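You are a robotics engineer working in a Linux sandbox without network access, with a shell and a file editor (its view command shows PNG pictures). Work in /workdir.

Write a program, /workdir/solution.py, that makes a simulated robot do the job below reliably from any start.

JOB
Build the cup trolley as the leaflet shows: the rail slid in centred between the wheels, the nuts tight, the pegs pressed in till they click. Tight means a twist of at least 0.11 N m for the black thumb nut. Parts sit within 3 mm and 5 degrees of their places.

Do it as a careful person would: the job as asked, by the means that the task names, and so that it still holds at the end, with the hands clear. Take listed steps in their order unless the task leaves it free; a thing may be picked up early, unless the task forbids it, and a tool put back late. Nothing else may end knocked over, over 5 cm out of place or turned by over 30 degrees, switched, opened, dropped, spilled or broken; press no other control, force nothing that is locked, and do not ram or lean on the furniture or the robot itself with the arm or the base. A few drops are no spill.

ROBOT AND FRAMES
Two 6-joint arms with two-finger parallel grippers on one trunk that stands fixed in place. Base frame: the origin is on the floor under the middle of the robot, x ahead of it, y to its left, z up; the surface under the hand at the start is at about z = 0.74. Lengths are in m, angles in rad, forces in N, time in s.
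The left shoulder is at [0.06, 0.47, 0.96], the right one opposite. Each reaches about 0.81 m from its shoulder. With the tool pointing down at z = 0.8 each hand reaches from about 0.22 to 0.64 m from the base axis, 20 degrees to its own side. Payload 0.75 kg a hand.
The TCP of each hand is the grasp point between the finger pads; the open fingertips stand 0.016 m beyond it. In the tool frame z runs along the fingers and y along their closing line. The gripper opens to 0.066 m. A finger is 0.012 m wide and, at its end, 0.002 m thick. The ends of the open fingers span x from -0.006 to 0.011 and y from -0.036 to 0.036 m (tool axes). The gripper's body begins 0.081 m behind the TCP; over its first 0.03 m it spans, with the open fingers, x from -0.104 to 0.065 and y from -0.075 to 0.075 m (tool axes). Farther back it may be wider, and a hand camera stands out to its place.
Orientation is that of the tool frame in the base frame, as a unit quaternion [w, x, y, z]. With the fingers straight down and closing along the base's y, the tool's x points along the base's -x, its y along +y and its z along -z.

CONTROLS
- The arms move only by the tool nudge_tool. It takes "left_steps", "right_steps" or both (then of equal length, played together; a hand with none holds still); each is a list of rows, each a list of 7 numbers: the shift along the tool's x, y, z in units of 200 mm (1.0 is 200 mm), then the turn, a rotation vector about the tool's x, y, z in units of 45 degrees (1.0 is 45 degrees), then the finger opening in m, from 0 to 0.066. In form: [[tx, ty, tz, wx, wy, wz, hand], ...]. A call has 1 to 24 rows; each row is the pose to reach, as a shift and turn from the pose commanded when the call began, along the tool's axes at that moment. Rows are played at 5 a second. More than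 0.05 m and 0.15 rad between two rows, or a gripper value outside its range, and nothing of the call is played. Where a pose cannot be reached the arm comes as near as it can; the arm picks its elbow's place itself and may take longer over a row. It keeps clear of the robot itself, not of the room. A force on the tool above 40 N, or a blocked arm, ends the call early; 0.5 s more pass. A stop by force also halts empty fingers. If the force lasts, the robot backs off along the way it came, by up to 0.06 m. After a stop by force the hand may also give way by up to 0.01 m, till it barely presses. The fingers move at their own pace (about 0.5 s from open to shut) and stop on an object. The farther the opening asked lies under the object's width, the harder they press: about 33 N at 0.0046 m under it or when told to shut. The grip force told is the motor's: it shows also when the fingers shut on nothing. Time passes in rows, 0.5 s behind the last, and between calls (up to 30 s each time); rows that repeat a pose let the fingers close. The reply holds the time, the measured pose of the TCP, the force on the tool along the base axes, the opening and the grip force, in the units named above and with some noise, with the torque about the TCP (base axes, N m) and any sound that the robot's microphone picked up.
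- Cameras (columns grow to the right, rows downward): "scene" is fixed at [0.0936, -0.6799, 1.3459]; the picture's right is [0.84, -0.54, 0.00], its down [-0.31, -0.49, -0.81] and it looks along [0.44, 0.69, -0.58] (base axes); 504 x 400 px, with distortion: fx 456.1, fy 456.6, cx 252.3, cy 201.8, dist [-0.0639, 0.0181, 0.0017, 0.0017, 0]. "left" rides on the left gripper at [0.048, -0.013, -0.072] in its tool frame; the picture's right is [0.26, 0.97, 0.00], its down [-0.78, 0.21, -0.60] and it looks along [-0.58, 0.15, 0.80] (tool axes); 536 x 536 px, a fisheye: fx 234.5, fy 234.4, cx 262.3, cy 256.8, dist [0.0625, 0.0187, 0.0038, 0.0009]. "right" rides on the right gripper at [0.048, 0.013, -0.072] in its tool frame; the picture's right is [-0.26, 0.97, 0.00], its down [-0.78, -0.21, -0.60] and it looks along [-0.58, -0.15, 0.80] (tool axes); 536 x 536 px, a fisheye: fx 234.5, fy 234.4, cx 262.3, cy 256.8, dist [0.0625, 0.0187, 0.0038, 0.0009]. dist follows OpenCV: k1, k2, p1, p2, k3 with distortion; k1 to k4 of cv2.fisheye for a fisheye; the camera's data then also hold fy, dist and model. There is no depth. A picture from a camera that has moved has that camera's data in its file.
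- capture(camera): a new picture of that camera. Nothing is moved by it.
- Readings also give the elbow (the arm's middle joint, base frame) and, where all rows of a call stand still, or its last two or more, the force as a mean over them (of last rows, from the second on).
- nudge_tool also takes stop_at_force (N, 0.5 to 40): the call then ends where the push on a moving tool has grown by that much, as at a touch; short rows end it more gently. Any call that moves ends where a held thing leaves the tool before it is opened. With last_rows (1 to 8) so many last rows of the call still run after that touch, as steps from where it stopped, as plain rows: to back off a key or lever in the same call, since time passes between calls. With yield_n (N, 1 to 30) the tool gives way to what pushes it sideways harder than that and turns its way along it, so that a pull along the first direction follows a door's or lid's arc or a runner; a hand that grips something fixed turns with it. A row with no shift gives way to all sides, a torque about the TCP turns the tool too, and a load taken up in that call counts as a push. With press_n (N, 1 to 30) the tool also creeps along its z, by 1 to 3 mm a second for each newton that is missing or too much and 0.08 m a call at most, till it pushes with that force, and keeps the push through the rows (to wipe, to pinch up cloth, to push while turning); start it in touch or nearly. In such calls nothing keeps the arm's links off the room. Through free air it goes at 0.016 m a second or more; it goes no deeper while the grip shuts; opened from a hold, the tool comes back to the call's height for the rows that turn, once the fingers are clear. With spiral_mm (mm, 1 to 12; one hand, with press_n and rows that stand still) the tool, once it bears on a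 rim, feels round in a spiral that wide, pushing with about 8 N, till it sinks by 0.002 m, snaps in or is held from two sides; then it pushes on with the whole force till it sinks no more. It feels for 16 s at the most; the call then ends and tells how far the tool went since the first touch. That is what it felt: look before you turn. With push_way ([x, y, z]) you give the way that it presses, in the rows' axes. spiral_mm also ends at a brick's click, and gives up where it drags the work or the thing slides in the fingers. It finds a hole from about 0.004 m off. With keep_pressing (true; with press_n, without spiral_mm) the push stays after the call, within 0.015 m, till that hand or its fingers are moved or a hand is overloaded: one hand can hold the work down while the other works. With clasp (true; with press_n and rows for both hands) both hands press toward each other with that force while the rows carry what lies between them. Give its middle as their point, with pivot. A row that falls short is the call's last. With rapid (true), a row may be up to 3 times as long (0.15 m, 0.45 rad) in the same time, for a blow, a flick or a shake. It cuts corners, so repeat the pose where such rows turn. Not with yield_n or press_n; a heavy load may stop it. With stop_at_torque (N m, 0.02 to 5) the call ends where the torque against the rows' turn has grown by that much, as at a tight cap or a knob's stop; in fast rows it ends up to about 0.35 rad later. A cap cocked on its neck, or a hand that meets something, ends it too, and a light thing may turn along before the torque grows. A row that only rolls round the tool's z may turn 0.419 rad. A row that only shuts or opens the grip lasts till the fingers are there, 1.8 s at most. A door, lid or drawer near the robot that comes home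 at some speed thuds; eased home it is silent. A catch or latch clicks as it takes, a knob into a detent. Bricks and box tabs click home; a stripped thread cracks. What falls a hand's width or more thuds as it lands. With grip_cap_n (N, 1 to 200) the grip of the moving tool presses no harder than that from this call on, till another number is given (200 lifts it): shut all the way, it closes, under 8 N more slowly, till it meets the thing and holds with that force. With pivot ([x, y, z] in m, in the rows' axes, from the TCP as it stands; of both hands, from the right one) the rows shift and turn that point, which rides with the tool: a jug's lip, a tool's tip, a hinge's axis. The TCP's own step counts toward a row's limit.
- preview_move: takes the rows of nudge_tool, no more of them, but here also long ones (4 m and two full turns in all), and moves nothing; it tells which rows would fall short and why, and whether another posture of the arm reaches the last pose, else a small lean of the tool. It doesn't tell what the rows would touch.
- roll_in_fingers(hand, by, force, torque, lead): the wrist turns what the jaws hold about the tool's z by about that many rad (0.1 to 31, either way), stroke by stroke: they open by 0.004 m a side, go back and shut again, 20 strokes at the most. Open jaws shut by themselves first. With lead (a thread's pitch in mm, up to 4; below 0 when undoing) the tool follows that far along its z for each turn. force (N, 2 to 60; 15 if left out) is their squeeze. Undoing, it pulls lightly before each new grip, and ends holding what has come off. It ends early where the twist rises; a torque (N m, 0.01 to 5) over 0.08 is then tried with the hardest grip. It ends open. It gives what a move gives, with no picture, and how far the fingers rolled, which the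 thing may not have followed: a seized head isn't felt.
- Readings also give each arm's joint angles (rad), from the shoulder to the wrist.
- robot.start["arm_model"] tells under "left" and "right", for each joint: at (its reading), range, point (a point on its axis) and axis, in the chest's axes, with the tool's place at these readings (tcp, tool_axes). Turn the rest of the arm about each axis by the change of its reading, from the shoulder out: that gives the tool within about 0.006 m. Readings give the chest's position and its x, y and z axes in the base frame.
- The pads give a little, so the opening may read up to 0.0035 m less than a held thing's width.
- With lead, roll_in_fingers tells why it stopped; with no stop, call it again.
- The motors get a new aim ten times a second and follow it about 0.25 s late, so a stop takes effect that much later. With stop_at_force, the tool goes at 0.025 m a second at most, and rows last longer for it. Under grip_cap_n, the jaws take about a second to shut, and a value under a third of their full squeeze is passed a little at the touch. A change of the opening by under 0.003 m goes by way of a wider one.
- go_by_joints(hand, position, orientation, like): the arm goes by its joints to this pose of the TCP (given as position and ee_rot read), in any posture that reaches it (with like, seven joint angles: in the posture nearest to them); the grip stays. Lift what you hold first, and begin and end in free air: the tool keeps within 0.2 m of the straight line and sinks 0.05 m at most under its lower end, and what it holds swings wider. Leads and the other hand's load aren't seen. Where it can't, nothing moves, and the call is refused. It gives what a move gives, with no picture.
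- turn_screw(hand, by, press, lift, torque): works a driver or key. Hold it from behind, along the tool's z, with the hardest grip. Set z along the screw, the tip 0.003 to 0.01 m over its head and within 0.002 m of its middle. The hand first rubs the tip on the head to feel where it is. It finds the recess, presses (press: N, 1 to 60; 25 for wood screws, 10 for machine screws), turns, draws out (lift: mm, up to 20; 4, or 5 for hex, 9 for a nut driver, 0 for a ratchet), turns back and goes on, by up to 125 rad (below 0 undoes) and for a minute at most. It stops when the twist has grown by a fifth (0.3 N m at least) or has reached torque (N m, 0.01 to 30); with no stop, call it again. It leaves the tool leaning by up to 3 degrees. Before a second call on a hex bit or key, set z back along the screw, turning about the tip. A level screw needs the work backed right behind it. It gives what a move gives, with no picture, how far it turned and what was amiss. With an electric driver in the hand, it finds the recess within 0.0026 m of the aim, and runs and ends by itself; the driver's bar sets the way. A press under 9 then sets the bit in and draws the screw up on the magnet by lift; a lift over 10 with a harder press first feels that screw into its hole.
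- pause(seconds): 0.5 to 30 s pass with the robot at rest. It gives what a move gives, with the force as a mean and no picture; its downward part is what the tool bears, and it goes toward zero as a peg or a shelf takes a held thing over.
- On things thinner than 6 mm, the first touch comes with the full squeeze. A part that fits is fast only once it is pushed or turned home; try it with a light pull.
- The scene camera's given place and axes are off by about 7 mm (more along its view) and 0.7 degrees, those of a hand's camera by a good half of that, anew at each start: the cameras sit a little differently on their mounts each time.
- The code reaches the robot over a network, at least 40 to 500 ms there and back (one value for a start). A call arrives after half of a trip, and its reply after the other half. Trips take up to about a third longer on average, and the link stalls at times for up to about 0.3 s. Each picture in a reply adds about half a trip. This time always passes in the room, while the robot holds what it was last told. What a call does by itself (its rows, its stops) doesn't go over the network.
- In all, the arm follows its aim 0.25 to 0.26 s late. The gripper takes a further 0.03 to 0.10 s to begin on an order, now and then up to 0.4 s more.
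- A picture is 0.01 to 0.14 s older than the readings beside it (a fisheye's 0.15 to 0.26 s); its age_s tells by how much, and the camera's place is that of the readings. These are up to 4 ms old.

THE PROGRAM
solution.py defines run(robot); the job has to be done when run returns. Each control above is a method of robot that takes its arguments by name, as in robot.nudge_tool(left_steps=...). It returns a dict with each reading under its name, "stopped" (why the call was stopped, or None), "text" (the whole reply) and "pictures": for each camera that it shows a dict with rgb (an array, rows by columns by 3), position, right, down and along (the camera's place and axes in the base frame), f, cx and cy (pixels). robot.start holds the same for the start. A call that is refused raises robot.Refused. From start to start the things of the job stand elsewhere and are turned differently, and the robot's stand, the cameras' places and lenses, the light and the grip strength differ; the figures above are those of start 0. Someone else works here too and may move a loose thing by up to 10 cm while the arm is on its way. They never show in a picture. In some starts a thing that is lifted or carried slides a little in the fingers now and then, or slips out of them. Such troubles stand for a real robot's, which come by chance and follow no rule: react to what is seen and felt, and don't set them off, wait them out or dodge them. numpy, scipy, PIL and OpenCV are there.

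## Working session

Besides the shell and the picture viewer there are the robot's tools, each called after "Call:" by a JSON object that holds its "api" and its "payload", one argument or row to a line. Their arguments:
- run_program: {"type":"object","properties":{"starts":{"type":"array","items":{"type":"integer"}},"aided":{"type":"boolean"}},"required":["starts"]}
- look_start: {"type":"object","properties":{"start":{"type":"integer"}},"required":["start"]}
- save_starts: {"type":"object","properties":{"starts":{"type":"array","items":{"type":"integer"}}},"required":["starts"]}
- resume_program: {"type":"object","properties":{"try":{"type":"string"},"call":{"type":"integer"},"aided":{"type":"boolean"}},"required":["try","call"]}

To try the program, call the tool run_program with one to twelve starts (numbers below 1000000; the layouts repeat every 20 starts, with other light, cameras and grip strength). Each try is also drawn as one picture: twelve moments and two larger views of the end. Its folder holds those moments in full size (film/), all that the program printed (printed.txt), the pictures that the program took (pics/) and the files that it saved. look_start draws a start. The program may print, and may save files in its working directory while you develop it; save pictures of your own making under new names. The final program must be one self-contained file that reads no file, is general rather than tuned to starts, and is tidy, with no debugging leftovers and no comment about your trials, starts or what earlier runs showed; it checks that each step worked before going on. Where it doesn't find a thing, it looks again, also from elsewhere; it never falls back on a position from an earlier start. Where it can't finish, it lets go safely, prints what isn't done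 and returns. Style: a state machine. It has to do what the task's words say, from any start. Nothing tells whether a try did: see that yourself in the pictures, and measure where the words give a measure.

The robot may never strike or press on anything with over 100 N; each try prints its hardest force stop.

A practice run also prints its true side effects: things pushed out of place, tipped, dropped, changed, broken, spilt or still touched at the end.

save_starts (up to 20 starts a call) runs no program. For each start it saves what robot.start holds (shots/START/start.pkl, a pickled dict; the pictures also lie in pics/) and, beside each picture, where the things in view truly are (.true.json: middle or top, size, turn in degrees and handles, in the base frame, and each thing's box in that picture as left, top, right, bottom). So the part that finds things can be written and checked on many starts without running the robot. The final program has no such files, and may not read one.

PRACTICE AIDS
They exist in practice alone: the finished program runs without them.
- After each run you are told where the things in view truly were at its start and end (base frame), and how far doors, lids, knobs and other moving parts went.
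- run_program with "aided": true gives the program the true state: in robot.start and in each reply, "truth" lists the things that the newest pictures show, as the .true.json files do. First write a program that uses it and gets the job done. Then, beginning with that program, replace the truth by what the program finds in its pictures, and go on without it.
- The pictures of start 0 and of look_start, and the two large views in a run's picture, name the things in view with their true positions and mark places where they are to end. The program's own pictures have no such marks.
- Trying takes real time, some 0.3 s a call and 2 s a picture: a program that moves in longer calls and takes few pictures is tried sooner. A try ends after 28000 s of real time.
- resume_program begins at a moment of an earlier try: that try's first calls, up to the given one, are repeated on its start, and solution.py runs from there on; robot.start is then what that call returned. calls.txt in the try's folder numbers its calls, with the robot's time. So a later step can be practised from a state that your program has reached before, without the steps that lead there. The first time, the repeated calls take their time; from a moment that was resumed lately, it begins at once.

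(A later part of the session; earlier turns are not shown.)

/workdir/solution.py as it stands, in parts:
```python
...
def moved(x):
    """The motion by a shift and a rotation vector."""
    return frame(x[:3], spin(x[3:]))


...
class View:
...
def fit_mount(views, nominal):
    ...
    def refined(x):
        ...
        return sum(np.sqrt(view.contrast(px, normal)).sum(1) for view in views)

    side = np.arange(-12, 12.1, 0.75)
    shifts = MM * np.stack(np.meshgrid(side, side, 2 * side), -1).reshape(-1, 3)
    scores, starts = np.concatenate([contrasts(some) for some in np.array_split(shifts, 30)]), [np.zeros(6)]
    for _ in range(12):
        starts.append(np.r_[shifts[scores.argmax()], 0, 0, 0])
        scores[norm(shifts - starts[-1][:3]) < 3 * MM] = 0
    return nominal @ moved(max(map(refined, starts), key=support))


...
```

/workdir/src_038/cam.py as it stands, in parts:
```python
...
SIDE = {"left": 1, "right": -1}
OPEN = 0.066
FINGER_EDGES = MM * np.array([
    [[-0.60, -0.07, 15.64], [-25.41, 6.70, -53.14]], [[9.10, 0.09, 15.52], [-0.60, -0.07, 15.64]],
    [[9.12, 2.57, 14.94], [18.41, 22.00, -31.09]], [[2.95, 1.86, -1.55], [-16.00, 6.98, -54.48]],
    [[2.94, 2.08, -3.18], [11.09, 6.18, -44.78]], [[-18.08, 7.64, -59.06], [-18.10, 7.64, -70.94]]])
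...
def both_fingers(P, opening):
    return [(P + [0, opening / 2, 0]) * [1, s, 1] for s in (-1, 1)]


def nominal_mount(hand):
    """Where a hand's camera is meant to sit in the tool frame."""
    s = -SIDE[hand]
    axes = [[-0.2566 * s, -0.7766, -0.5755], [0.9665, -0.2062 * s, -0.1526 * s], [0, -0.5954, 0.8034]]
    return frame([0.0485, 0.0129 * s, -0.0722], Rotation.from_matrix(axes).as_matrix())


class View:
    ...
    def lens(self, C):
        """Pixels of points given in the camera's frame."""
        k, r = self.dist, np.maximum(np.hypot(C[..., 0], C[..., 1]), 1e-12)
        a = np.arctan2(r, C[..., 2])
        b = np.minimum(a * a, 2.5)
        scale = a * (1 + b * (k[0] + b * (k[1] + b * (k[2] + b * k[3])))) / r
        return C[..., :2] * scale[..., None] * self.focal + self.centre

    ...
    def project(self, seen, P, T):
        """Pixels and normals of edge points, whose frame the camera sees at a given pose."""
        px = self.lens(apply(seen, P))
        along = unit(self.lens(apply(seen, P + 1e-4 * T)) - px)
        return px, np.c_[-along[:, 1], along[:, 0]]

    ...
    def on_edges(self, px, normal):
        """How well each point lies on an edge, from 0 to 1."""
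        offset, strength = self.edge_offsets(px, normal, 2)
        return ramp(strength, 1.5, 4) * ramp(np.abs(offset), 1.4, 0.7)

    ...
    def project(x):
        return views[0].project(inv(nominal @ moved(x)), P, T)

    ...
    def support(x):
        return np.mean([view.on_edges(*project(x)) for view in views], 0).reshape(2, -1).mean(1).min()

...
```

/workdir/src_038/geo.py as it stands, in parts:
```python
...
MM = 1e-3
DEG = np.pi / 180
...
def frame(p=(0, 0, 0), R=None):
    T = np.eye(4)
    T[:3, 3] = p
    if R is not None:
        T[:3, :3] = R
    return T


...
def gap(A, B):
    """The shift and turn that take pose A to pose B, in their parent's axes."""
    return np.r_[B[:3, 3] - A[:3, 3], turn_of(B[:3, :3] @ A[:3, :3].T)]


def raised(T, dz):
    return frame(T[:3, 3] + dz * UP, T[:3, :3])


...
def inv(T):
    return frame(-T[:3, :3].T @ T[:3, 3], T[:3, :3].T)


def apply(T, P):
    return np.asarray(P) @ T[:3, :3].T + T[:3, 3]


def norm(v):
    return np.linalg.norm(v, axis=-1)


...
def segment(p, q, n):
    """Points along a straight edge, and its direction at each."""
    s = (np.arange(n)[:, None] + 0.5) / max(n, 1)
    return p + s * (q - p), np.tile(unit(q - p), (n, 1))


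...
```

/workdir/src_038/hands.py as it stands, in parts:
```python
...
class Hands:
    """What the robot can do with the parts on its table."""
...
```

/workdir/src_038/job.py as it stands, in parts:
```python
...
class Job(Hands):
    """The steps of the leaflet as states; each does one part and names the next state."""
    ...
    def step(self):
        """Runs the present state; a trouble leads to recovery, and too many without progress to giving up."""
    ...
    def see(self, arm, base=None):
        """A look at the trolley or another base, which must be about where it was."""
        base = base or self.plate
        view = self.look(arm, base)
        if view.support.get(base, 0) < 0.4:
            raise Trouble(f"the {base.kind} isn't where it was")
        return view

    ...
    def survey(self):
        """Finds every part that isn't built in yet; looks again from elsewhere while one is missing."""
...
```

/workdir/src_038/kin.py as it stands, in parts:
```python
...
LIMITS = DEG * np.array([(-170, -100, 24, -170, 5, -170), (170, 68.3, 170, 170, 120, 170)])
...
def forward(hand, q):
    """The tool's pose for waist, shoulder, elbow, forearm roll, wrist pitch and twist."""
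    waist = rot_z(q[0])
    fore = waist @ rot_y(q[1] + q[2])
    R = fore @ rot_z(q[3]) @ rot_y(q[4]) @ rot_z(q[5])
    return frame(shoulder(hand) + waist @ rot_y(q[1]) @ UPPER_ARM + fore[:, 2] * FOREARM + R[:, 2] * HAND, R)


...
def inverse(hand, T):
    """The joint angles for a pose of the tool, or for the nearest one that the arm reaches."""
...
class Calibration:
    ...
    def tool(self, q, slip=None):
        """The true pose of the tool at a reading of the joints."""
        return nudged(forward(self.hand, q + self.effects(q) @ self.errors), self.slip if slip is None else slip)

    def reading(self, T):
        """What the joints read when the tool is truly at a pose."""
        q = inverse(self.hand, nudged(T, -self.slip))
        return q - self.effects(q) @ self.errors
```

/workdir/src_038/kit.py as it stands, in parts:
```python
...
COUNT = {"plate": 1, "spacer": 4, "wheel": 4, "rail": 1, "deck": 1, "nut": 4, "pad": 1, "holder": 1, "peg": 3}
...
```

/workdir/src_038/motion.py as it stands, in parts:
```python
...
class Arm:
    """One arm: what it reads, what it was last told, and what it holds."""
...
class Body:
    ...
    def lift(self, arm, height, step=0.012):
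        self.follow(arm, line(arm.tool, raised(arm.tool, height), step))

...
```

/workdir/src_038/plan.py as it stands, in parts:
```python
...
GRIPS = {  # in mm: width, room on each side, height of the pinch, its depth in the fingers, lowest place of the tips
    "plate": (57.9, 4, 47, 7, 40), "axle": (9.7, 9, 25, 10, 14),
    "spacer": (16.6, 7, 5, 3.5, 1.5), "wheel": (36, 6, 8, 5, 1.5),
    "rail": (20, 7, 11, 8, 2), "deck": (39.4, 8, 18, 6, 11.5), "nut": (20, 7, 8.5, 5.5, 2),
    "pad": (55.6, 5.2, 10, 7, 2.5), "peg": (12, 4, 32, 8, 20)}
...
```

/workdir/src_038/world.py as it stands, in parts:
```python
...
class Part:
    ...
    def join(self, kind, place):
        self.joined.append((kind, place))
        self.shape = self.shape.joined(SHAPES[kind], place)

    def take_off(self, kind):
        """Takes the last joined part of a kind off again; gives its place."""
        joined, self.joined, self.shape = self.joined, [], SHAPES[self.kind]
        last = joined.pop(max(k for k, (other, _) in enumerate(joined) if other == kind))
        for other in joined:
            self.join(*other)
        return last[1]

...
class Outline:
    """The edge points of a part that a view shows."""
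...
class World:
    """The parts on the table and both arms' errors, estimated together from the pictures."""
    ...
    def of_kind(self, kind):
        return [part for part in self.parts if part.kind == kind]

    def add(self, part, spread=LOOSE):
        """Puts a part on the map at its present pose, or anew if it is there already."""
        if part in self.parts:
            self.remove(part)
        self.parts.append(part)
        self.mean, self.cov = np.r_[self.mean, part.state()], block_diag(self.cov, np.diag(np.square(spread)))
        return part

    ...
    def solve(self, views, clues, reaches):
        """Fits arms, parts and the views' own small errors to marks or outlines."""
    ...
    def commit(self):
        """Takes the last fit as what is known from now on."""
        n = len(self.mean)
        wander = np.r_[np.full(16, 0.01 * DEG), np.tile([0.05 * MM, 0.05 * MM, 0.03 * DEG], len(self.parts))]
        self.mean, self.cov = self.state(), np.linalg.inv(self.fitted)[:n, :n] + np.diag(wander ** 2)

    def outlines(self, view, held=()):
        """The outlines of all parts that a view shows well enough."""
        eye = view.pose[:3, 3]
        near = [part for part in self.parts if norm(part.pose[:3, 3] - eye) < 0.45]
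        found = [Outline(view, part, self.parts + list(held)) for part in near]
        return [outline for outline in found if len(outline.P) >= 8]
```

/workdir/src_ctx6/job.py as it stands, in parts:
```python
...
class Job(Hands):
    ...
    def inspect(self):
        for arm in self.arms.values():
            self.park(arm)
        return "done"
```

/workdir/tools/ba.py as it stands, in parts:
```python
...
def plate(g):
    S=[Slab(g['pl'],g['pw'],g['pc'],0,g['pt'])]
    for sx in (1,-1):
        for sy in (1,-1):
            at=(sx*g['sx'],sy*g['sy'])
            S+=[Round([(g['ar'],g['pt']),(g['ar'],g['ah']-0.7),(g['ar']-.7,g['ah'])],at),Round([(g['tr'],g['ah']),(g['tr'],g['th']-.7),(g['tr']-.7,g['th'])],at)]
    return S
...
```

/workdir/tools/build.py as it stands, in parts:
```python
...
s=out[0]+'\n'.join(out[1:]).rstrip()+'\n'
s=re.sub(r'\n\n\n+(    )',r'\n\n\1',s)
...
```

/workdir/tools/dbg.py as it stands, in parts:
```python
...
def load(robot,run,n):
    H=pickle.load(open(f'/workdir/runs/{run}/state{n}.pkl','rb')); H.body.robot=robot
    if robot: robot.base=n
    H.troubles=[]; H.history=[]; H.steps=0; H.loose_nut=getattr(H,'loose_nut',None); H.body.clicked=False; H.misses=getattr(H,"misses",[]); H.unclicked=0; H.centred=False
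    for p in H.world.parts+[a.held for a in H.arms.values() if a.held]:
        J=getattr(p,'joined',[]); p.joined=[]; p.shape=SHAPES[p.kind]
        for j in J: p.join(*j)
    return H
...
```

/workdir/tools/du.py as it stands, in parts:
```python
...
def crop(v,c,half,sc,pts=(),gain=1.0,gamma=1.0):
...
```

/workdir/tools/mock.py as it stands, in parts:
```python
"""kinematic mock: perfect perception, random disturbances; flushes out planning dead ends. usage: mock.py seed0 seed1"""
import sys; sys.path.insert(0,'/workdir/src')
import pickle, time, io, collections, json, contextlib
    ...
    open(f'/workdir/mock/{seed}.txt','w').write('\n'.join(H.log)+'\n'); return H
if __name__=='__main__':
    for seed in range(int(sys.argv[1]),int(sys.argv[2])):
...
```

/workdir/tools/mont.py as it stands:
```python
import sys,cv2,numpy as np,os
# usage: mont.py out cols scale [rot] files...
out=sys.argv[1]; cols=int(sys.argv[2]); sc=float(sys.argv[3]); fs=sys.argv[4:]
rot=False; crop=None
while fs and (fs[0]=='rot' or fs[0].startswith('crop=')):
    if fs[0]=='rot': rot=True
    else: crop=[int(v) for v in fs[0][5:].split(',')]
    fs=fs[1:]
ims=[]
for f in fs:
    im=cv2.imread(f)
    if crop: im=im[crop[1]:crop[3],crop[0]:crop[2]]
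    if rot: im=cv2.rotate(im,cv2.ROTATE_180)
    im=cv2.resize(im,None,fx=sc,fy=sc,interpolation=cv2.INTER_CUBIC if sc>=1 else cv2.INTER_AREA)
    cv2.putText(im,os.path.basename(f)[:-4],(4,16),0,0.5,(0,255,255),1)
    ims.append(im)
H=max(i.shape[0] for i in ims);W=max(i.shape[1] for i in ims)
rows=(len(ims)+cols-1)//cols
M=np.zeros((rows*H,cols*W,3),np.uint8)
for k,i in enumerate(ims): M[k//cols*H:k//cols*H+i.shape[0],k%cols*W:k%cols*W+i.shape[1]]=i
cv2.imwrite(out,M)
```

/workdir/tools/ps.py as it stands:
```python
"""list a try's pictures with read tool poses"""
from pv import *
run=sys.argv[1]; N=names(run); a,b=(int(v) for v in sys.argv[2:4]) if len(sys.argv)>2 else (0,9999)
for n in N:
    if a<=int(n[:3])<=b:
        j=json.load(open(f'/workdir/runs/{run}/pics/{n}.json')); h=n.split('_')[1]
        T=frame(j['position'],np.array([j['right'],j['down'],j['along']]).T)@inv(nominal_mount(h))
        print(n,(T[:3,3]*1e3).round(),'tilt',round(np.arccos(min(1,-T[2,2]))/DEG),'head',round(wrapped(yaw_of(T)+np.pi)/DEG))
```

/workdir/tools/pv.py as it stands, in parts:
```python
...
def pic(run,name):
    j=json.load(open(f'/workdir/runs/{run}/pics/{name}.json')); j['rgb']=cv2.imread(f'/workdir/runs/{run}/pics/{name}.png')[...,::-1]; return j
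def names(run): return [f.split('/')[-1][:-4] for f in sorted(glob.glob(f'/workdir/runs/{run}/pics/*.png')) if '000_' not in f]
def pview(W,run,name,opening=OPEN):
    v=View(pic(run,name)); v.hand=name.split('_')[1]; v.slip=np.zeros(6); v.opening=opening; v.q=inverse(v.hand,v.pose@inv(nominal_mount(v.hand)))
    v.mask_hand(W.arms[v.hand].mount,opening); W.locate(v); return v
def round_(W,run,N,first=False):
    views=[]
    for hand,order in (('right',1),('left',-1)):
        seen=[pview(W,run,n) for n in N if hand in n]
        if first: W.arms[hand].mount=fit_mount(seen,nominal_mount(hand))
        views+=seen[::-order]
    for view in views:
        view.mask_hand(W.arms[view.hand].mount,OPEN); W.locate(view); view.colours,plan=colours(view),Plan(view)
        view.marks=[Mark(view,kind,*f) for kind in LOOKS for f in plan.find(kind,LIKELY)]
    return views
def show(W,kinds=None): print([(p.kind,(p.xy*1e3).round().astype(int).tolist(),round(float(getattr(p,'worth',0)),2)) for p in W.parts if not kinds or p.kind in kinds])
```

View /workdir/runs/038_start148/film.png

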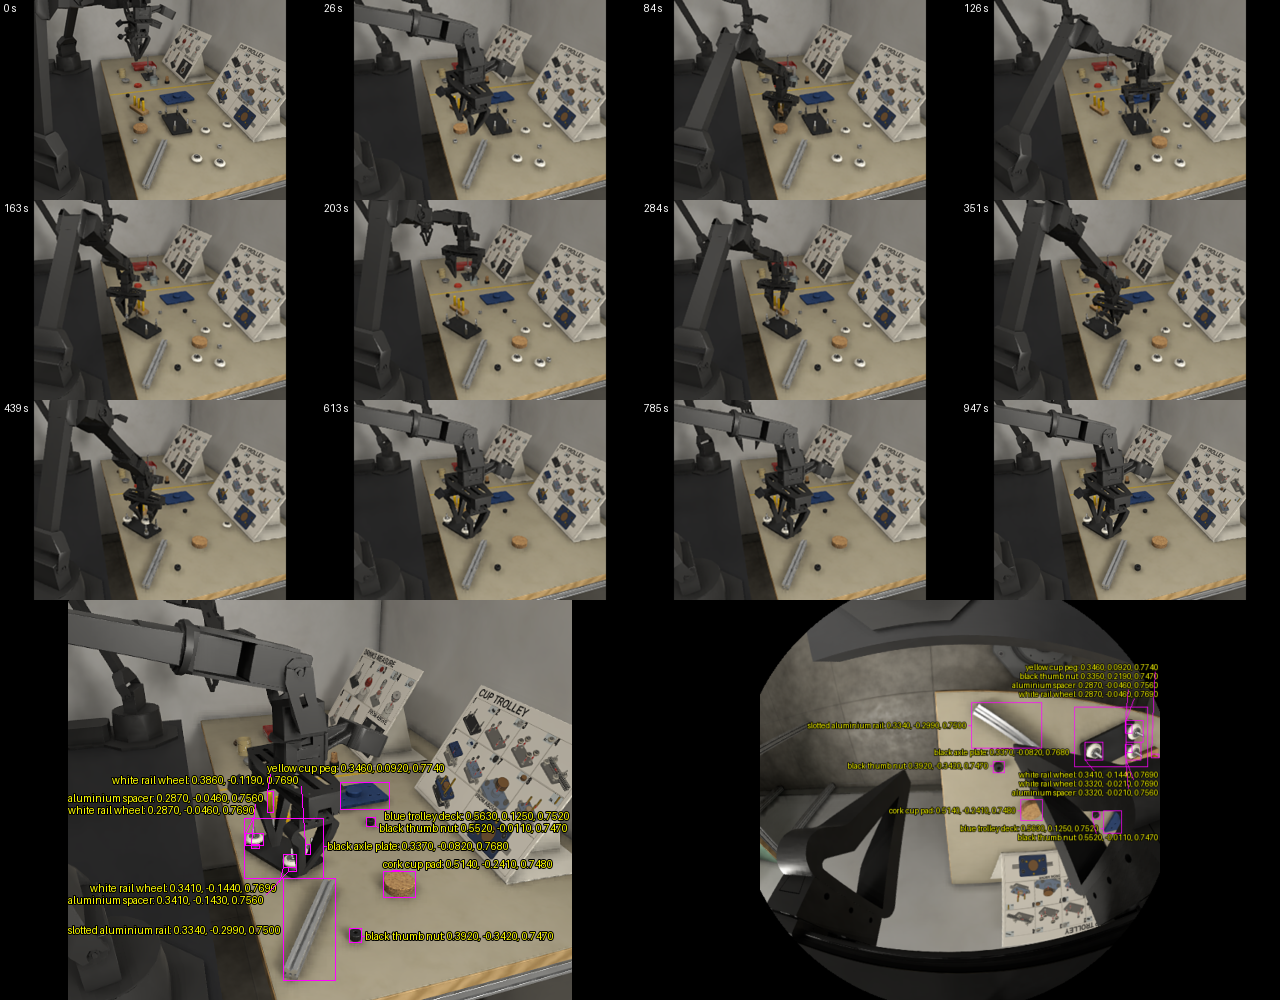

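View /workdir/runs/038_start159/film.png

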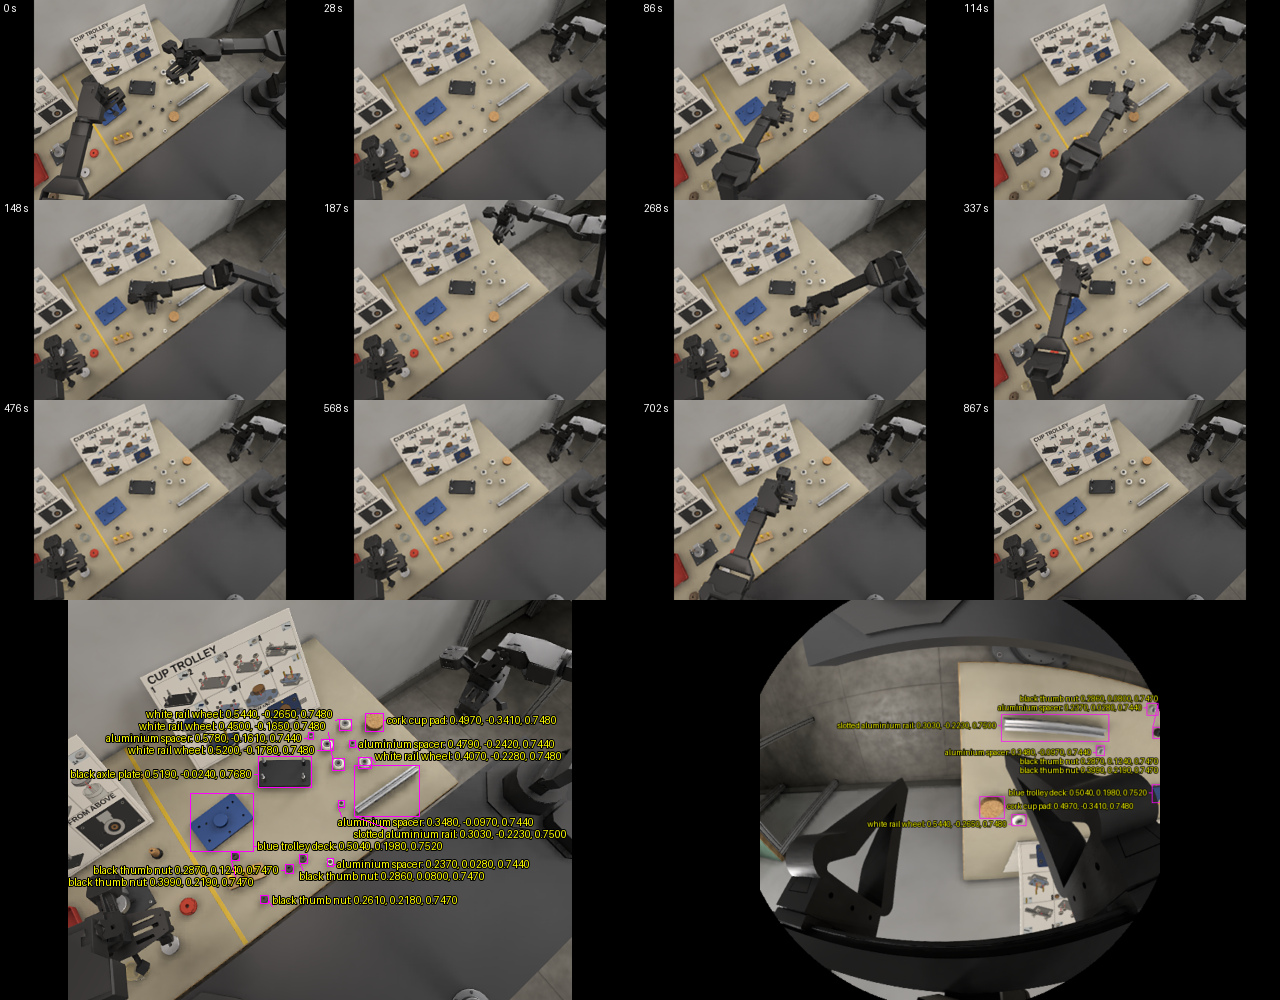

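```bash
cd /workdir; export PYTHONPATH=$PYTHONPATH:/workdir/tools; python3 tools/ps.py 038_start159 | tr -d '[]' | awk '$4<900' | tr -s ' ' | cut -c1-70 | paste - - | head -40; python3 tools/ps.py 038_start179 0 110| tr -d '[]' | awk '$4<900' | tr -s ' ' | cut -c1-70 | paste - - | head -40;  python3 tools/ps.py 038_start148 190 300 | tr -d '[]' | tr -s ' ' | cut -c1-70 | paste - - | head -20
```

```text
033_left 352. 101. 800. tilt 2 head -51	043_left 260. 217. 799. tilt 1 head -51
046_left 335. -35. 795. tilt 10 head -63	056_left 400. 216. 802. tilt 11 head -33
060_right 392. 1. 790. tilt 1 head 55	075_right 489. -239. 792. tilt 1 head 25
078_right 487. -59. 829. tilt 10 head 46	081_right 486. -58. 790. tilt 10 head 46
084_right 487. -58. 830. tilt 11 head 46	113_right 275. -53. 791. tilt 1 head 57
127_right 508. -341. 792. tilt 1 head 12	129_right 487. -61. 829. tilt 10 head 47
137_right 487. -59. 790. tilt 11 head 47	140_right 489. -57. 829. tilt 11 head 47
167_right 488. -62. 828. tilt 10 head 48	170_right 487. -60. 789. tilt 10 head 48
173_right 488. -59. 832. tilt 10 head 48	200_right 488. -60. 828. tilt 10 head 48
203_right 488. -61. 790. tilt 10 head 48	206_right 490. -59. 830. tilt 11 head 49
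233_right 490. -62. 832. tilt 10 head 49	239_right 489. -61. 790. tilt 10 head 49
242_right 489. -61. 831. tilt 10 head 49	268_right 491. -63. 830. tilt 11 head 49
273_right 491. -61. 790. tilt 11 head 49	276_right 491. -61. 830. tilt 11 head 50
302_right 491. -65. 827. tilt 10 head 50	309_right 492. -62. 791. tilt 11 head 50
312_right 493. -62. 832. tilt 11 head 50	338_right 493. -65. 831. tilt 11 head 51
342_right 493. -63. 790. tilt 11 head 51	346_right 494. -62. 830. tilt 11 head 51
033_left 350. 105. 799. tilt 1 head -51	046_left 261. 215. 801. tilt 2 head -51
049_left 335. -36. 798. tilt 10 head -67	059_left 399. 217. 801. tilt 11 head -38
063_right 386. -3. 797. tilt 1 head 51	073_right 460. -281. 799. tilt 1 head 21
076_right 480. -61. 837. tilt 10 head 47	080_right 480. -62. 798. tilt 11 head 46
085_right 350. 5. 838. tilt 11 head 77	090_left 230. 27. 799. tilt 1 head 180
190_right 292. -45. 817. tilt 3 head 61	193_right 533. -362. 794. tilt 3 head 10
198_right 338. -20. 829. tilt 3 head 61	207_right 337. -22. 817. tilt 3 head 60
209_right 568. -178. 795. tilt 8 head 38	214_right 344. -145. 824. tilt 9 head 47
222_right 345. -145. 818. tilt 9 head 47	224_right 669. -166. 797. tilt 36 head 32
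232_right 390. -124. 823. tilt 36 head 164	234_right 386. -122. 814. tilt 36 head 165
244_right 388. -122. 820. tilt 36 head 165	247_right 316. -332. 798. tilt 2 head 60
250_right 316. -332. 758. tilt 2 head 60	257_right 352. -361. 891. tilt 2 head 23
259_right 292. -261. 887. tilt 2 head 45	261_right 262. -349. 890. tilt 2 head 34
264_right 277. -335. 968. tilt 2 head 79	266_right 367. -336. 967. tilt 3 head 6
268_right 517. -294. 965. tilt 4 head 22	270_right 496. -102. 967. tilt 16 head 6
272_right 358. -74. 956. tilt 4 head 54	275_left 356. 75. 962. tilt 5 head -53
277_left 495. 104. 970. tilt 12 head -5	280_left 513. 290. 972. tilt 5 head -22
282_left 364. 329. 973. tilt 3 head -4	284_left 272. 329. 972. tilt 3 head -77
288_right 279. -336. 968. tilt 3 head 79	290_right 367. -336. 968. tilt 3 head 6
292_right 515. -292. 967. tilt 4 head 22	294_right 496. -102. 967. tilt 15 head 6
296_right 360. -73. 958. tilt 4 head 54	299_left 353. 74. 963. tilt 5 head -53
```

```bash
cd /workdir; export PYTHONPATH=$PYTHONPATH:/workdir/tools; P=runs/038_start159/pics; Q=runs/038_start179/pics; python3 tools/mont.py v/a.png 3 0.9 $P/078_right.png $P/081_right.png $P/084_right.png $P/203_right.png $Q/076_right.png $Q/080_right.png
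```

```text
(no output)
```

View /workdir/v/a.png

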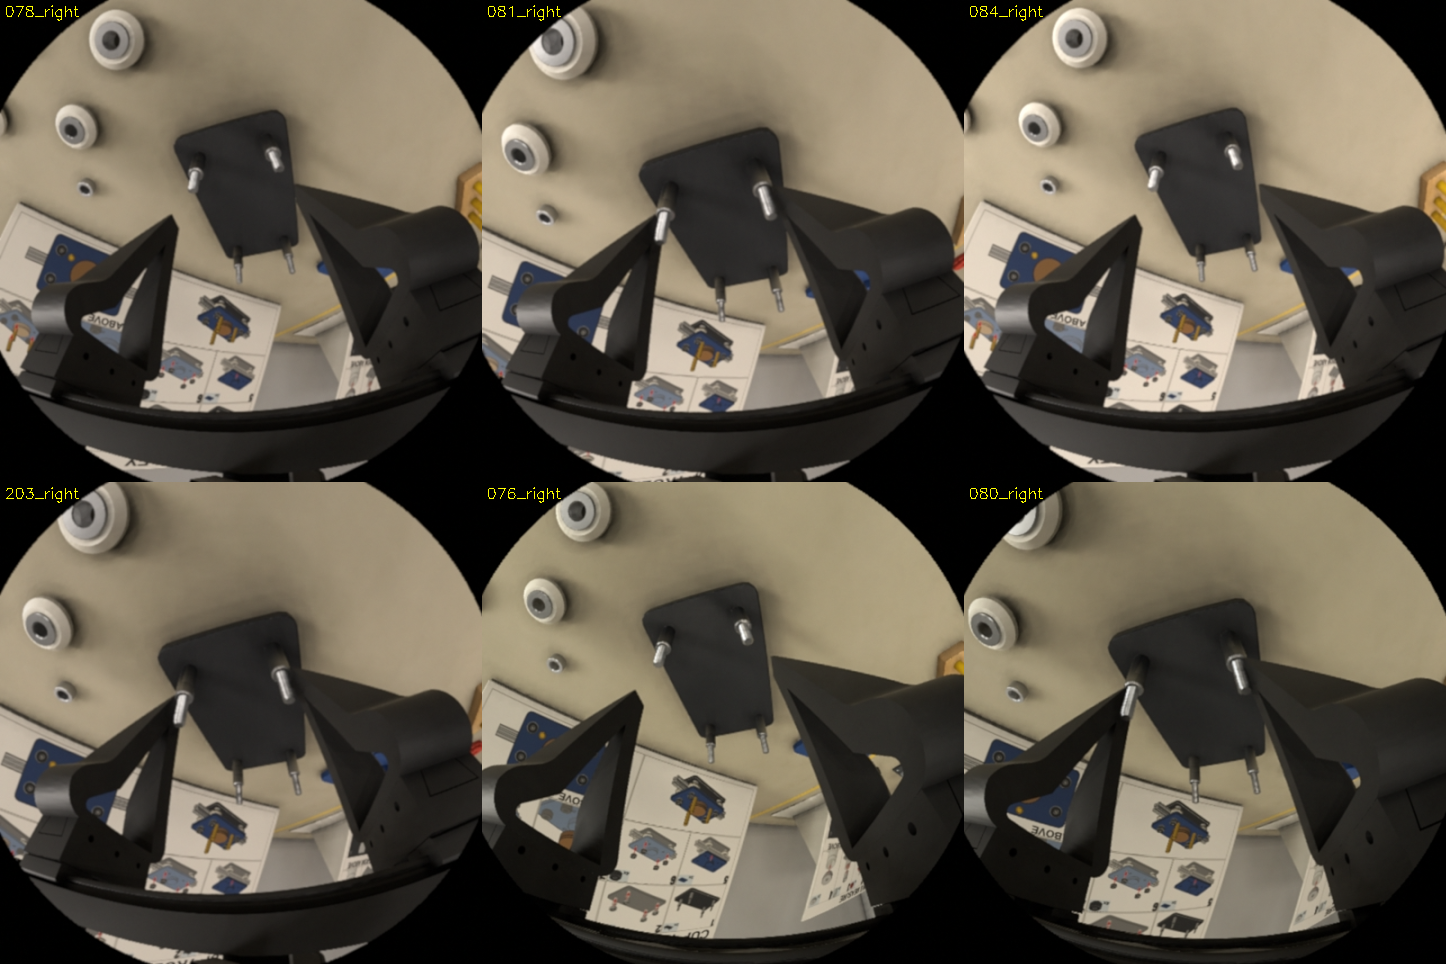

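```bash
cd /workdir; export PYTHONPATH=$PYTHONPATH:/workdir/tools OMP_NUM_THREADS=1 OPENBLAS_NUM_THREADS=1; grep -n "def crop" -A14 tools/du.py tools/dbg.py | head -40; cat > /tmp/p1.py <<'EOF'
from pv import *
np.set_printoptions(linewidth=200,suppress=True,precision=1)
def fingers(v,mount,op):
    L=[segment(p,q,30)[0] for e in both_fingers(FINGER_EDGES,op) for p,q in e]
    return v.lens(apply(inv(mount),np.vstack(L)))
ims=[]
for run,a,b in (('038_start159','078_right','081_right'),('038_start179','076_right','080_right')):
    W=World(); N=names(run)[:10]; views=round_(W,run,N,True); G=survey(W,views,COUNT,[],[])
    for h in SIDE: print(run,h,gap(nominal_mount(h),W.arms[h].mount)*np.repeat((1e3,1/DEG),3),W.arms[h].errors/DEG)
    show(W,('plate','rail','deck'))
    m=W.arms['right'].mount; plate=W.of_kind('plate')[0]
    for n in (a,b):
        v=pview(W,run,n); W.add(plate,(3*MM,3*MM,3*DEG)); W.solve([v],W.outlines(v),(9,7,5,4,3,2,2)); W.commit()
        def sup(op):
            L=[segment(p+0.05*(q-p),q-0.15*(q-p),12) for e in both_fingers(FINGER_EDGES,op) for p,q in e]
            return v.on_edges(*v.project(inv(m),np.vstack([l[0] for l in L]),np.vstack([l[1] for l in L]))).mean()
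        op=max(np.arange(0.05,0.07,0.0002),key=sup); print(n,'opening',op*1e3,sup(op),'tool in plate',apply(inv(plate.pose),v.tool[:3,3])*1e3,Outline(v,plate).support())
        ims.append(crop(v,(262,220),130,2.7,[fingers(v,m,op),Outline(v,plate).project()[0]],gamma=0.7))
cv2.imwrite('v/a.png',np.vstack([np.hstack(ims[:2]),np.hstack(ims[2:])]))
EOF
python3 /tmp/p1.py | grep -v peg
```

```text
tools/du.py:7:def crop(v,c,half,sc,pts=(),gain=1.0,gamma=1.0):
tools/du.py-8-    M=np.array([[sc,0,-(c[0]-half)*sc],[0,sc,-(c[1]-half)*sc]],float)
tools/du.py-9-    im=cv2.warpAffine(v.rgb[...,::-1].copy(),M,(int(2*half*sc),)*2,flags=cv2.INTER_CUBIC)
tools/du.py-10-    im=(np.clip(im*gain/255,0,1)**gamma*255).astype(np.uint8).copy()
tools/du.py-11-    cols=[(0,0,255),(0,255,0),(255,0,255),(255,255,0)]
tools/du.py-12-    for k,P in enumerate(pts):
tools/du.py-13-        for p in np.reshape(P,(-1,2)):
tools/du.py-14-            q=M@[p[0],p[1],1]
tools/du.py-15-            if abs(q).max()<5000: cv2.circle(im,(int(round(q[0]*8)),int(round(q[1]*8))),8 if sc>2.5 else 4,cols[k%4],-1,cv2.LINE_AA,3)
tools/du.py-16-    return im
tools/du.py-17-def grid(ims,cols,out):
tools/du.py-18-    H=max(i.shape[0] for i in ims);W=max(i.shape[1] for i in ims); rows=(len(ims)+cols-1)//cols
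tools/du.py-19-    M=np.zeros((rows*H,cols*W,3),np.uint8)
tools/du.py-20-    for k,i in enumerate(ims): M[k//cols*H:k//cols*H+i.shape[0],k%cols*W:k%cols*W+i.shape[1]]=i
tools/du.py-21-    cv2.imwrite(out,M)
038_start159 left [ 3.1 -0.9 -6.5 -0.1  0.3 -0.2] [ 0.8  0.2 -0.5 -1.2  1.2  0.4 -0.1 -0. ]
038_start159 right [ 7.5  2.9 -6.7 -0.1  0.3  0.2] [ 0.7 -0.  -0.8 -1.   1.2 -1.1  0.2 -0.3]
[('plate', [514, -19], 0.82), ('deck', [503, 200], 0.87), ('rail', [303, -223], 0.9)]
078_right opening 65.3999999999999 0.9076290211922518 tool in plate [-50.2  -3.1  92.1] 0.8044021222693347
081_right opening 60.79999999999994 0.7803935842680594 tool in plate [-50.4  -0.2  53.3] 0.7399809578613232
038_start179 left [ 6.4  3.  -4.8 -0.3  0.5  0.2] [ 0.8  0.3 -0.5 -1.3  1.   0.5 -0.1 -0.2]
038_start179 right [-1.5  6.2  1.8  0.1 -0.1 -0.3] [ 0.5  0.8 -1.3 -1.2  0.8 -1.4 -0.2 -0.2]
[('plate', [515, -19], 0.82), ('rail', [304, -224], 0.89), ('deck', [504, 199], 0.85)]
076_right opening 65.3999999999999 0.9745134437513497 tool in plate [-52.5   0.   96.6] 0.8180522920684425
080_right opening 56.39999999999996 0.8517571294361563 tool in plate [-53.3   0.1  56.3] 0.7732297782164926
```

View /workdir/v/a.png

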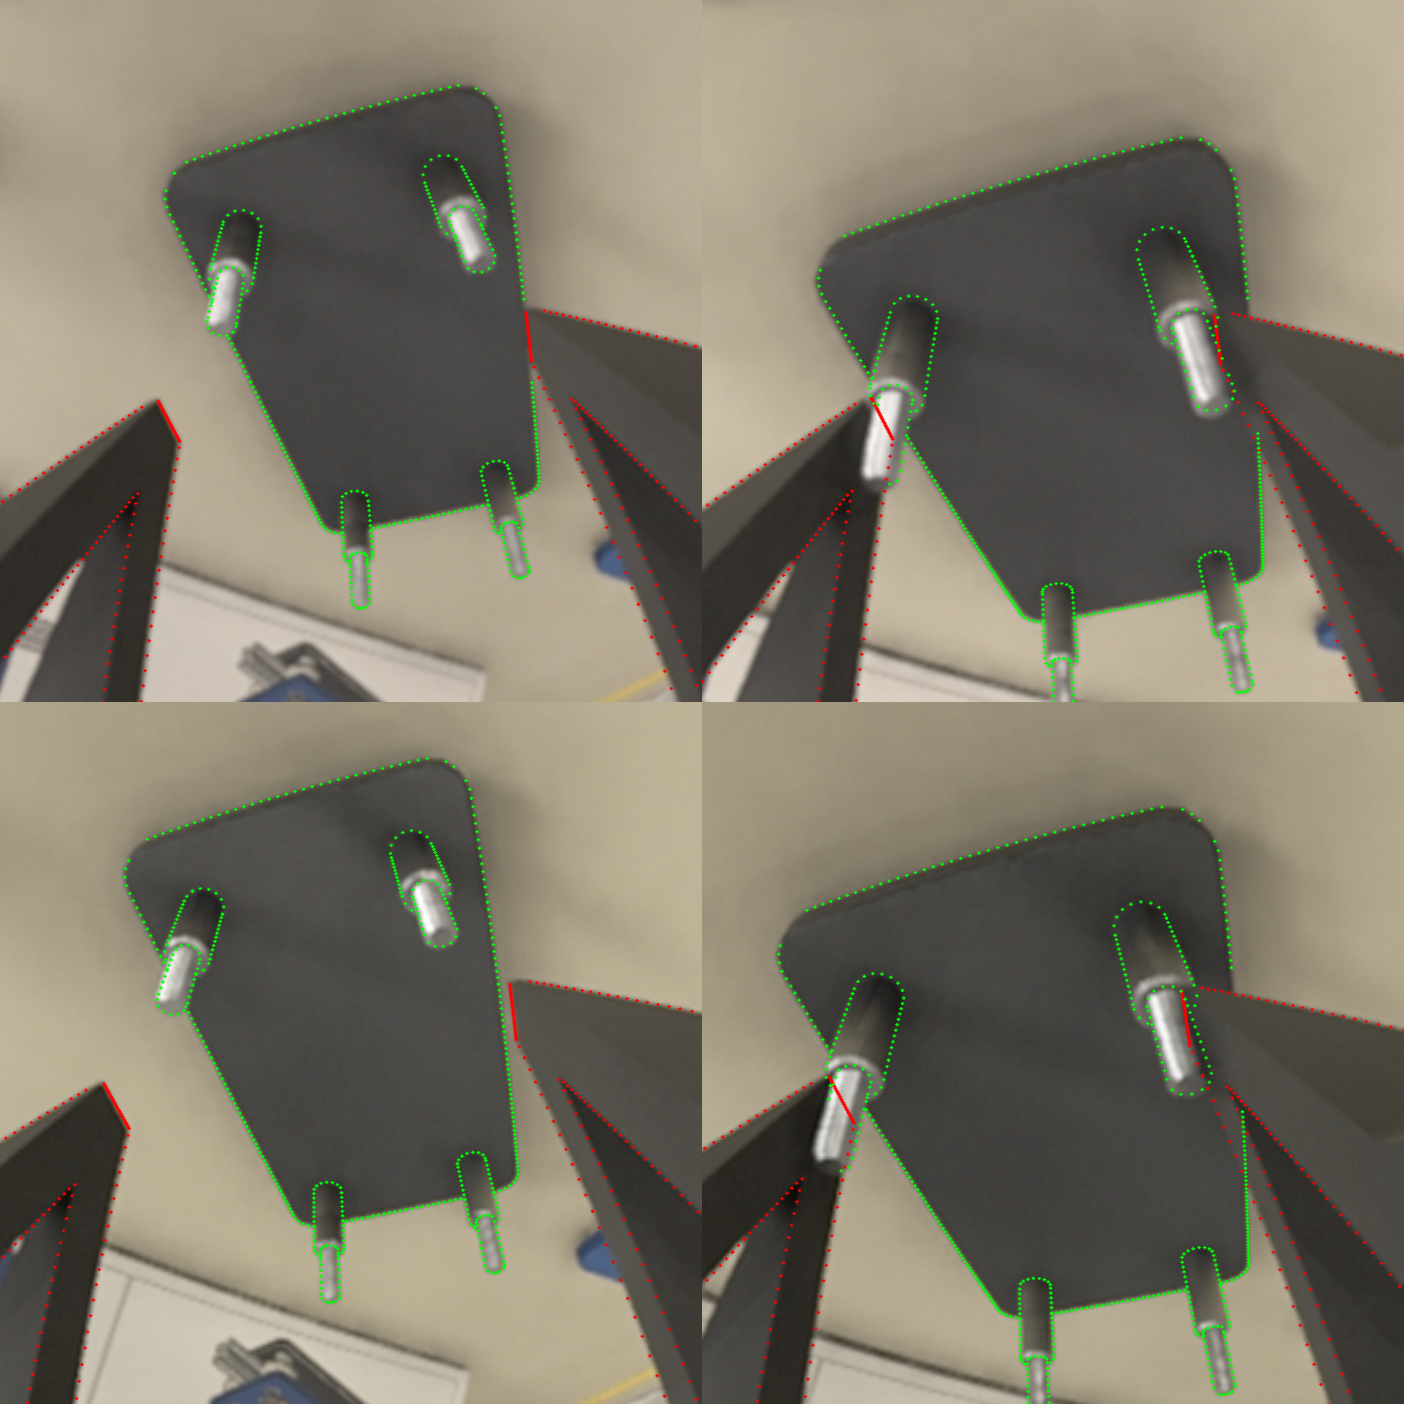

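```bash
cd /workdir; export PYTHONPATH=$PYTHONPATH:/workdir/tools OMP_NUM_THREADS=1 OPENBLAS_NUM_THREADS=1; cat > tools/rep.py <<'EOF'
"""replays a built try from its pictures, with perfect moves between them. usage: rep.py run last_picture"""
import sys,os; sys.path.insert(0,os.environ.get('SRC','/workdir/src'))
import glob,json,pickle
import job as J
from job import *
np.set_printoptions(linewidth=200,suppress=True,precision=1)
def pic(run,name):
    j=json.load(open(f'/workdir/runs/{run}/pics/{name}.json')); j['rgb']=cv2.imread(f'/workdir/runs/{run}/pics/{name}.png')[...,::-1]; return j
class End(BaseException): pass
class RBody(Body):
    def __init__(s,H,run,last):
        s.H,s.world,s.clicked,s.arms,s.run,s.last=H,H.world,False,{},run,last; s.robot=s; s.n=0
        s.N=[f.split('/')[-1][:-4] for f in sorted(glob.glob(f'/workdir/runs/{run}/pics/*.png'),key=lambda f:int(f.split('/')[-1].split('_')[0])) if '000_' not in f]
        for h in SIDE:
            a=Arm.__new__(Arm); a.hand=h; a.calibration=H.world.arms[h]; a.q=s.q_of('000_'+h); a.aim=a.q.copy()
            a.exact=True; a.opening=a.width=OPEN; a.held=a.grip=a.grasp=None; a.twist=0; s.arms[h]=a
    def q_of(s,n):
        j=json.load(open(f'/workdir/runs/{s.run}/pics/{n}.json')); h=n.split('_')[1]
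        return inverse(h,frame(j['position'],np.array([j['right'],j['down'],j['along']]).T)@inv(nominal_mount(h)))
    def capture(s,camera):
        A=forward(camera,s.arms[camera].q)
        for k,n in enumerate(s.N[:6]):
            d=gap(A,forward(camera,s.q_of(n))) if camera in n else np.ones(6)
            if norm(d[:3])<0.015 and norm(d[3:])<0.3:
                s.N=s.N[k+1:]; s.n=int(n.split('_')[0]); s.name=n; s.miss=d[:3]*1e3
                if s.n>s.last: raise End
                return {'pictures':{camera:pic(s.run,n)}}
        if s.n and camera in s.name and norm(gap(A,forward(camera,s.q_of(s.name)))[:3])<0.012: return {'pictures':{camera:pic(s.run,s.name)}}
        print('OUT OF STEP',camera,A[:3,3]*1e3,s.N[:3]); raise End
    def retrack(s,arm): pass
    def follow(s,arm,poses,rest=2,free=True,**o):
        if not arm.held and arm.opening>0: arm.width=arm.opening
        arm.q=np.clip(arm.calibration.reading(poses[-1]),*LIMITS); arm.aim=arm.q.copy(); return True
    def press(s,arm,poses,forces): s.follow(arm,[raised(poses[-1],-1.5*MM)]); s.clicked=True; return True
    def roll(s,arm,angle,**o): arm.q[5]=arm.aim[5]=angle; arm.twist=1
    def grip(s,arm,opening,rows=1): arm.opening=opening; arm.width=opening or (GRIPS[s.H.next_grip][0]-1)*MM
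class Rep(Job):
    def __init__(s,run,last=9999,verbose=True):
        B=J.Hands.__init__; J.Hands.__init__=lambda s,r:None; Job.__init__(s,None); J.Hands.__init__=B
        s.world=World(); s.body=RBody(s,run,last); s.arms=s.body.arms; s.ground=s.lost=None; s.misses=[]; s.next_grip='nut'; s.verbose=verbose
    def take_hold(s,part,move):
        s.next_grip=move.grip; print(' take',part.kind,part.xy*1e3,move.hand,move.grip,'cost %.1f'%move.cost); return super().take_hold(part,move)
    def centre_rail(s): s.next_grip='rail'; return super().centre_rail()
    def tighten(s):
        s.next_grip='nut'; arm=s.loose_nut[0]; s.plate.take_off('nut'); s.plate.join('nut',s.loose_nut[1]); B=s.body
        while len(B.N)>1 and arm.hand in B.N[1] and norm(gap(forward(arm.hand,arm.q),forward(arm.hand,B.q_of(B.N[0])))[:3])<0.02:
            arm.q=B.q_of(B.N[0]); arm.width=0.029; s.see(arm)
        B.lift(arm,0.04); s.loose_nut=None; return 'nuts'
    def look(s,arm,*loose):
        v=super().look(arm,*loose)
        if s.verbose: print('  L',s.body.name,'miss',s.body.miss,'tool',v.tool[:3,3]*1e3,'slip',v.slip[:3]*1e3,[(p.kind,round(v.support.get(p,0),2),p.xy*1e3) for p in loose])
        return v
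    def play(s,until='done'):
        with suppress(End):
            while s.state not in (until,'done'):
                print('==',s.state,s.body.n); s.step()
        return s
if __name__=='__main__':
    H=Rep(sys.argv[1],int(sys.argv[2])).play()
    for h in SIDE: print(h,gap(nominal_mount(h),H.world.arms[h].mount)*np.repeat((1e3,1/DEG),3),H.world.arms[h].errors/DEG)
EOF
SRC=/workdir/src_038 python3 tools/rep.py 038_start159 84
```

```text
== survey 0
   peg 0.98
   peg 0.96
   peg 0.96
== set_plate 30
== clear 30
 take nut [352.5 106.8] left nut cost 0.0
  L 033_left miss [ 0.5 -2.7  1.3] tool [352.4 104.2 799.1] slip [-0.3  0.1 -0.8] [('nut', 1.0, array([353.1, 106.6]))]
   at [-0.  0. -0.]
  L 043_left miss [-0.4 -0.4 -0.3] tool [260.5 219.  798.7] slip [ 0.2 -0.1 -0.4] [('nut', 0.96, array([260.8, 218.6]))]
== set_plate 43
== clear 43
 take nut [338.  -32.2] left nut cost 0.6
  L 046_left miss [-1.3  2.  -4.8] tool [336.4 -31.5 793.9] slip [-0.6  0.3 -0.7] [('nut', 1.0, array([338.3, -32.9]))]
   at [-0.  0. -0.]
  L 056_left miss [-1.1  0.2  1.3] tool [400.6 218.6 800. ] slip [-0.2 -0.6 -0.8] [('nut', 0.98, array([398.5, 220. ]))]
== set_plate 56
== clear 56
 take spacer [383.4  -3.9] right spacer cost 0.4
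  L 060_right miss [ 4.1  3.3 -3.8] tool [389.7   0.4 792.3] slip [ 0.1 -1.7 -0.7] [('spacer', 0.69, array([383.8,  -3.7]))]
   at [-0. -0. -0.]
  L 075_right miss [ 5.9  0.1 -2.4] tool [ 487.9 -238.1  796.2] slip [-0.6 -1.3  0.8] [('spacer', 0.78, array([ 480.9, -241.8]))]
== set_plate 75
 take plate [515.1 -19.3] right plate cost 0.6
  L 078_right miss [ 4.9  1.6 -4.7] tool [484.5 -58.5 832. ] slip [-0.6 -1.3  0.2] [('plate', 0.8, array([515.3, -18.6]))]
   at [-0. -0. -0.]
  L 081_right miss [ 3.7  2.1 -4.3] tool [483.2 -56.9 793.3] slip [-0.7 -0.9  0.3] [('plate', 0.76, array([516. , -18.5]))]
OUT OF STEP right [354.2  10.1 830. ] ['084_right', '087_right', '089_right']
left [ 3.1 -0.9 -6.5 -0.1  0.3 -0.2] [ 0.8  0.2 -0.3 -1.3  0.9  0.4 -0.1 -0. ]
right [ 7.5  2.9 -6.7 -0.1  0.3  0.2] [ 0.5 -0.2 -0.5 -1.   0.8 -1.2  0.3 -0.5]
```

```bash
cd /workdir; export PYTHONPATH=$PYTHONPATH:/workdir/tools OMP_NUM_THREADS=1 OPENBLAS_NUM_THREADS=1; cat > /tmp/p2.py <<'EOF'
from pv import *
import inspect, cam
np.set_printoptions(linewidth=200,suppress=True,precision=1)
src=inspect.getsource(cam.fit_mount).replace("    return nominal @ moved(max(map(refined, starts), key=support))","    return [(s,x,support(x)) for s in starts for x in [refined(s)]]")
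ns=dict(vars(cam)); exec(src,ns)
run='038_start159'; W=World()
seen=[pview(W,run,n) for n in names(run)[:10] if 'right' in n]
print(names(run)[:10])
for s,x,u in ns['fit_mount'](seen,nominal_mount('right')): print(s[:3]*1e3,x*np.repeat((1e3,1/DEG),3),round(u,3))
print(pic(run,'005_right').keys(), {k:v for k,v in pic(run,names(run)[0]).items() if k!='rgb'})
EOF
python3 /tmp/p2.py; head -20 runs/038_start159/calls.txt | tr '\n' ';'; diff runs/038_start159/solution.py solution.py && echo same
```

```text
['005_right', '007_right', '010_right', '012_right', '015_right', '020_left', '023_left', '025_left', '028_left', '030_left']
[0. 0. 0.] [-1.3  0.8 -5.4  0.   0.1  0.3] 0.057
[  0.8  -3.  -10.5] [  0.9  -2.4 -10.2   0.3  -0.1   0.2] 0.858
[ 0.8 -3.8 -7.5] [  0.9  -2.4 -10.2   0.3  -0.1   0.2] 0.858
[  0.8  -1.5 -13.5] [  0.9  -2.4 -10.2   0.3  -0.1   0.2] 0.858
[  2.3  -2.3 -16.5] [  3.9  -1.4 -16.2   0.1  -0.6   1. ] 0.439
[ -2.3  -0.8 -21. ] [ -2.8   0.3 -21.6   0.2   0.3  -0.1] 0.319
[ -2.3   1.5 -24. ] [ -4.5   1.3 -22.6   0.1   1.1  -0.7] 0.392
[ -0.8  -0.8 -16.5] [  0.9  -2.4 -10.2   0.3  -0.1   0.2] 0.858
[-0.8 -3.8 -4.5] [  0.9  -2.4 -10.2   0.3  -0.1   0.2] 0.858
[  3.8  -2.3 -21. ] [  2.8  -2.5 -19.2  -0.1   0.3   0.1] 0.14
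[  2.3   0.  -19.5] [  4.   -1.4 -16.2   0.1  -0.6   1. ] 0.441
[  2.3  -4.5 -13.5] [  3.2  -1.7 -16.1   0.1  -0.3   0.7] 0.284
[  4.5  -2.3 -24. ] [  3.8  -2.3 -23.1  -0.2   0.3  -0. ] 0.137
dict_keys(['position', 'right', 'down', 'along', 'f', 'cx', 'cy', 'fy', 'dist', 'model', 'age_s', 'rgb']) {'position': [0.2593, -0.3724, 1.0393], 'right': [-0.8879, 0.46, -0.0013], 'down': [0.3674, 0.7107, 0.5998], 'along': [0.2769, 0.5322, -0.8001], 'f': 234.5, 'cx': 262.3, 'cy': 256.8, 'fy': 234.4, 'dist': [0.0625, 0.0187, 0.0038, 0.0009], 'model': 'fisheye', 'age_s': 0.182}
1 2.7 s nudge_tool;2 3.7 s go_by_joints;3 7.5 s nudge_tool;4 7.8 s capture;5 11.6 s nudge_tool;6 11.9 s capture;7 14.3 s nudge_tool;8 14.6 s capture;9 17.2 s nudge_tool;10 17.5 s capture;11 20.8 s nudge_tool;12 21.1 s capture;13 27.6 s nudge_tool;14 28.6 s go_by_joints;15 32.0 s nudge_tool;16 32.4 s capture;17 35.6 s nudge_tool;18 35.9 s capture;19 38.5 s nudge_tool;20 38.8 s capture;same
```

```bash
cd /workdir; sed -n 46,80p runs/038_start159/calls.txt | tr '\n' ';'; echo; cat runs/038_start159/pics/000_right.json; echo; ls shots | tr '\n' ' '
```

```text
46 136.8 s nudge_tool;47 137.1 s capture;48 140.1 s nudge_tool;49 141.7 s nudge_tool;50 143.3 s nudge_tool;51 144.9 s nudge_tool;52 146.6 s nudge_tool;53 148.0 s nudge_tool;54 150.3 s nudge_tool;55 154.0 s nudge_tool;56 156.8 s nudge_tool;57 158.2 s nudge_tool;58 160.4 s nudge_tool;59 160.8 s capture;60 166.0 s nudge_tool;61 166.3 s capture;62 169.0 s nudge_tool;63 170.4 s nudge_tool;64 170.7 s capture;65 172.4 s nudge_tool;66 174.7 s nudge_tool;67 175.0 s capture;68 179.4 s nudge_tool;69 179.7 s capture;70 183.7 s nudge_tool;71 184.0 s capture;72 187.2 s nudge_tool;73 187.5 s capture;74 190.7 s nudge_tool;75 191.0 s capture;76 194.8 s nudge_tool;77 195.1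 s capture;78 199.3 s nudge_tool;79 203.3 s nudge_tool;80 203.7 s capture;
{"position": [0.284, -0.119, 1.0823], "right": [0.256, 0.9667, -0.0114], "down": [0.7807, -0.1997, 0.5922], "along": [0.5702, -0.1604, -0.8057], "f": 234.5, "cx": 262.3, "cy": 256.8, "fy": 234.4, "dist": [0.0625, 0.0187, 0.0038, 0.0009], "model": "fisheye", "age_s": 0.182}
0 1 10 11 12 13 14 15 16 17 18 19 2 3 4 5 6 7 8 9 
```

Call:
{"api": "save_starts", "payload": {
  "starts": [159,179,165,148,155,151]
}}

```text
shots/159: start.pkl, pics/000_scene.true.json, pics/000_right.true.json, pics/000_left.true.json
shots/179: start.pkl, pics/000_scene.true.json, pics/000_right.true.json, pics/000_left.true.json
shots/165: start.pkl, pics/000_scene.true.json, pics/000_right.true.json, pics/000_left.true.json
shots/148: start.pkl, pics/000_scene.true.json, pics/000_right.true.json, pics/000_left.true.json
shots/155: start.pkl, pics/000_scene.true.json, pics/000_right.true.json, pics/000_left.true.json
shots/151: start.pkl, pics/000_scene.true.json, pics/000_right.true.json, pics/000_left.true.json
```

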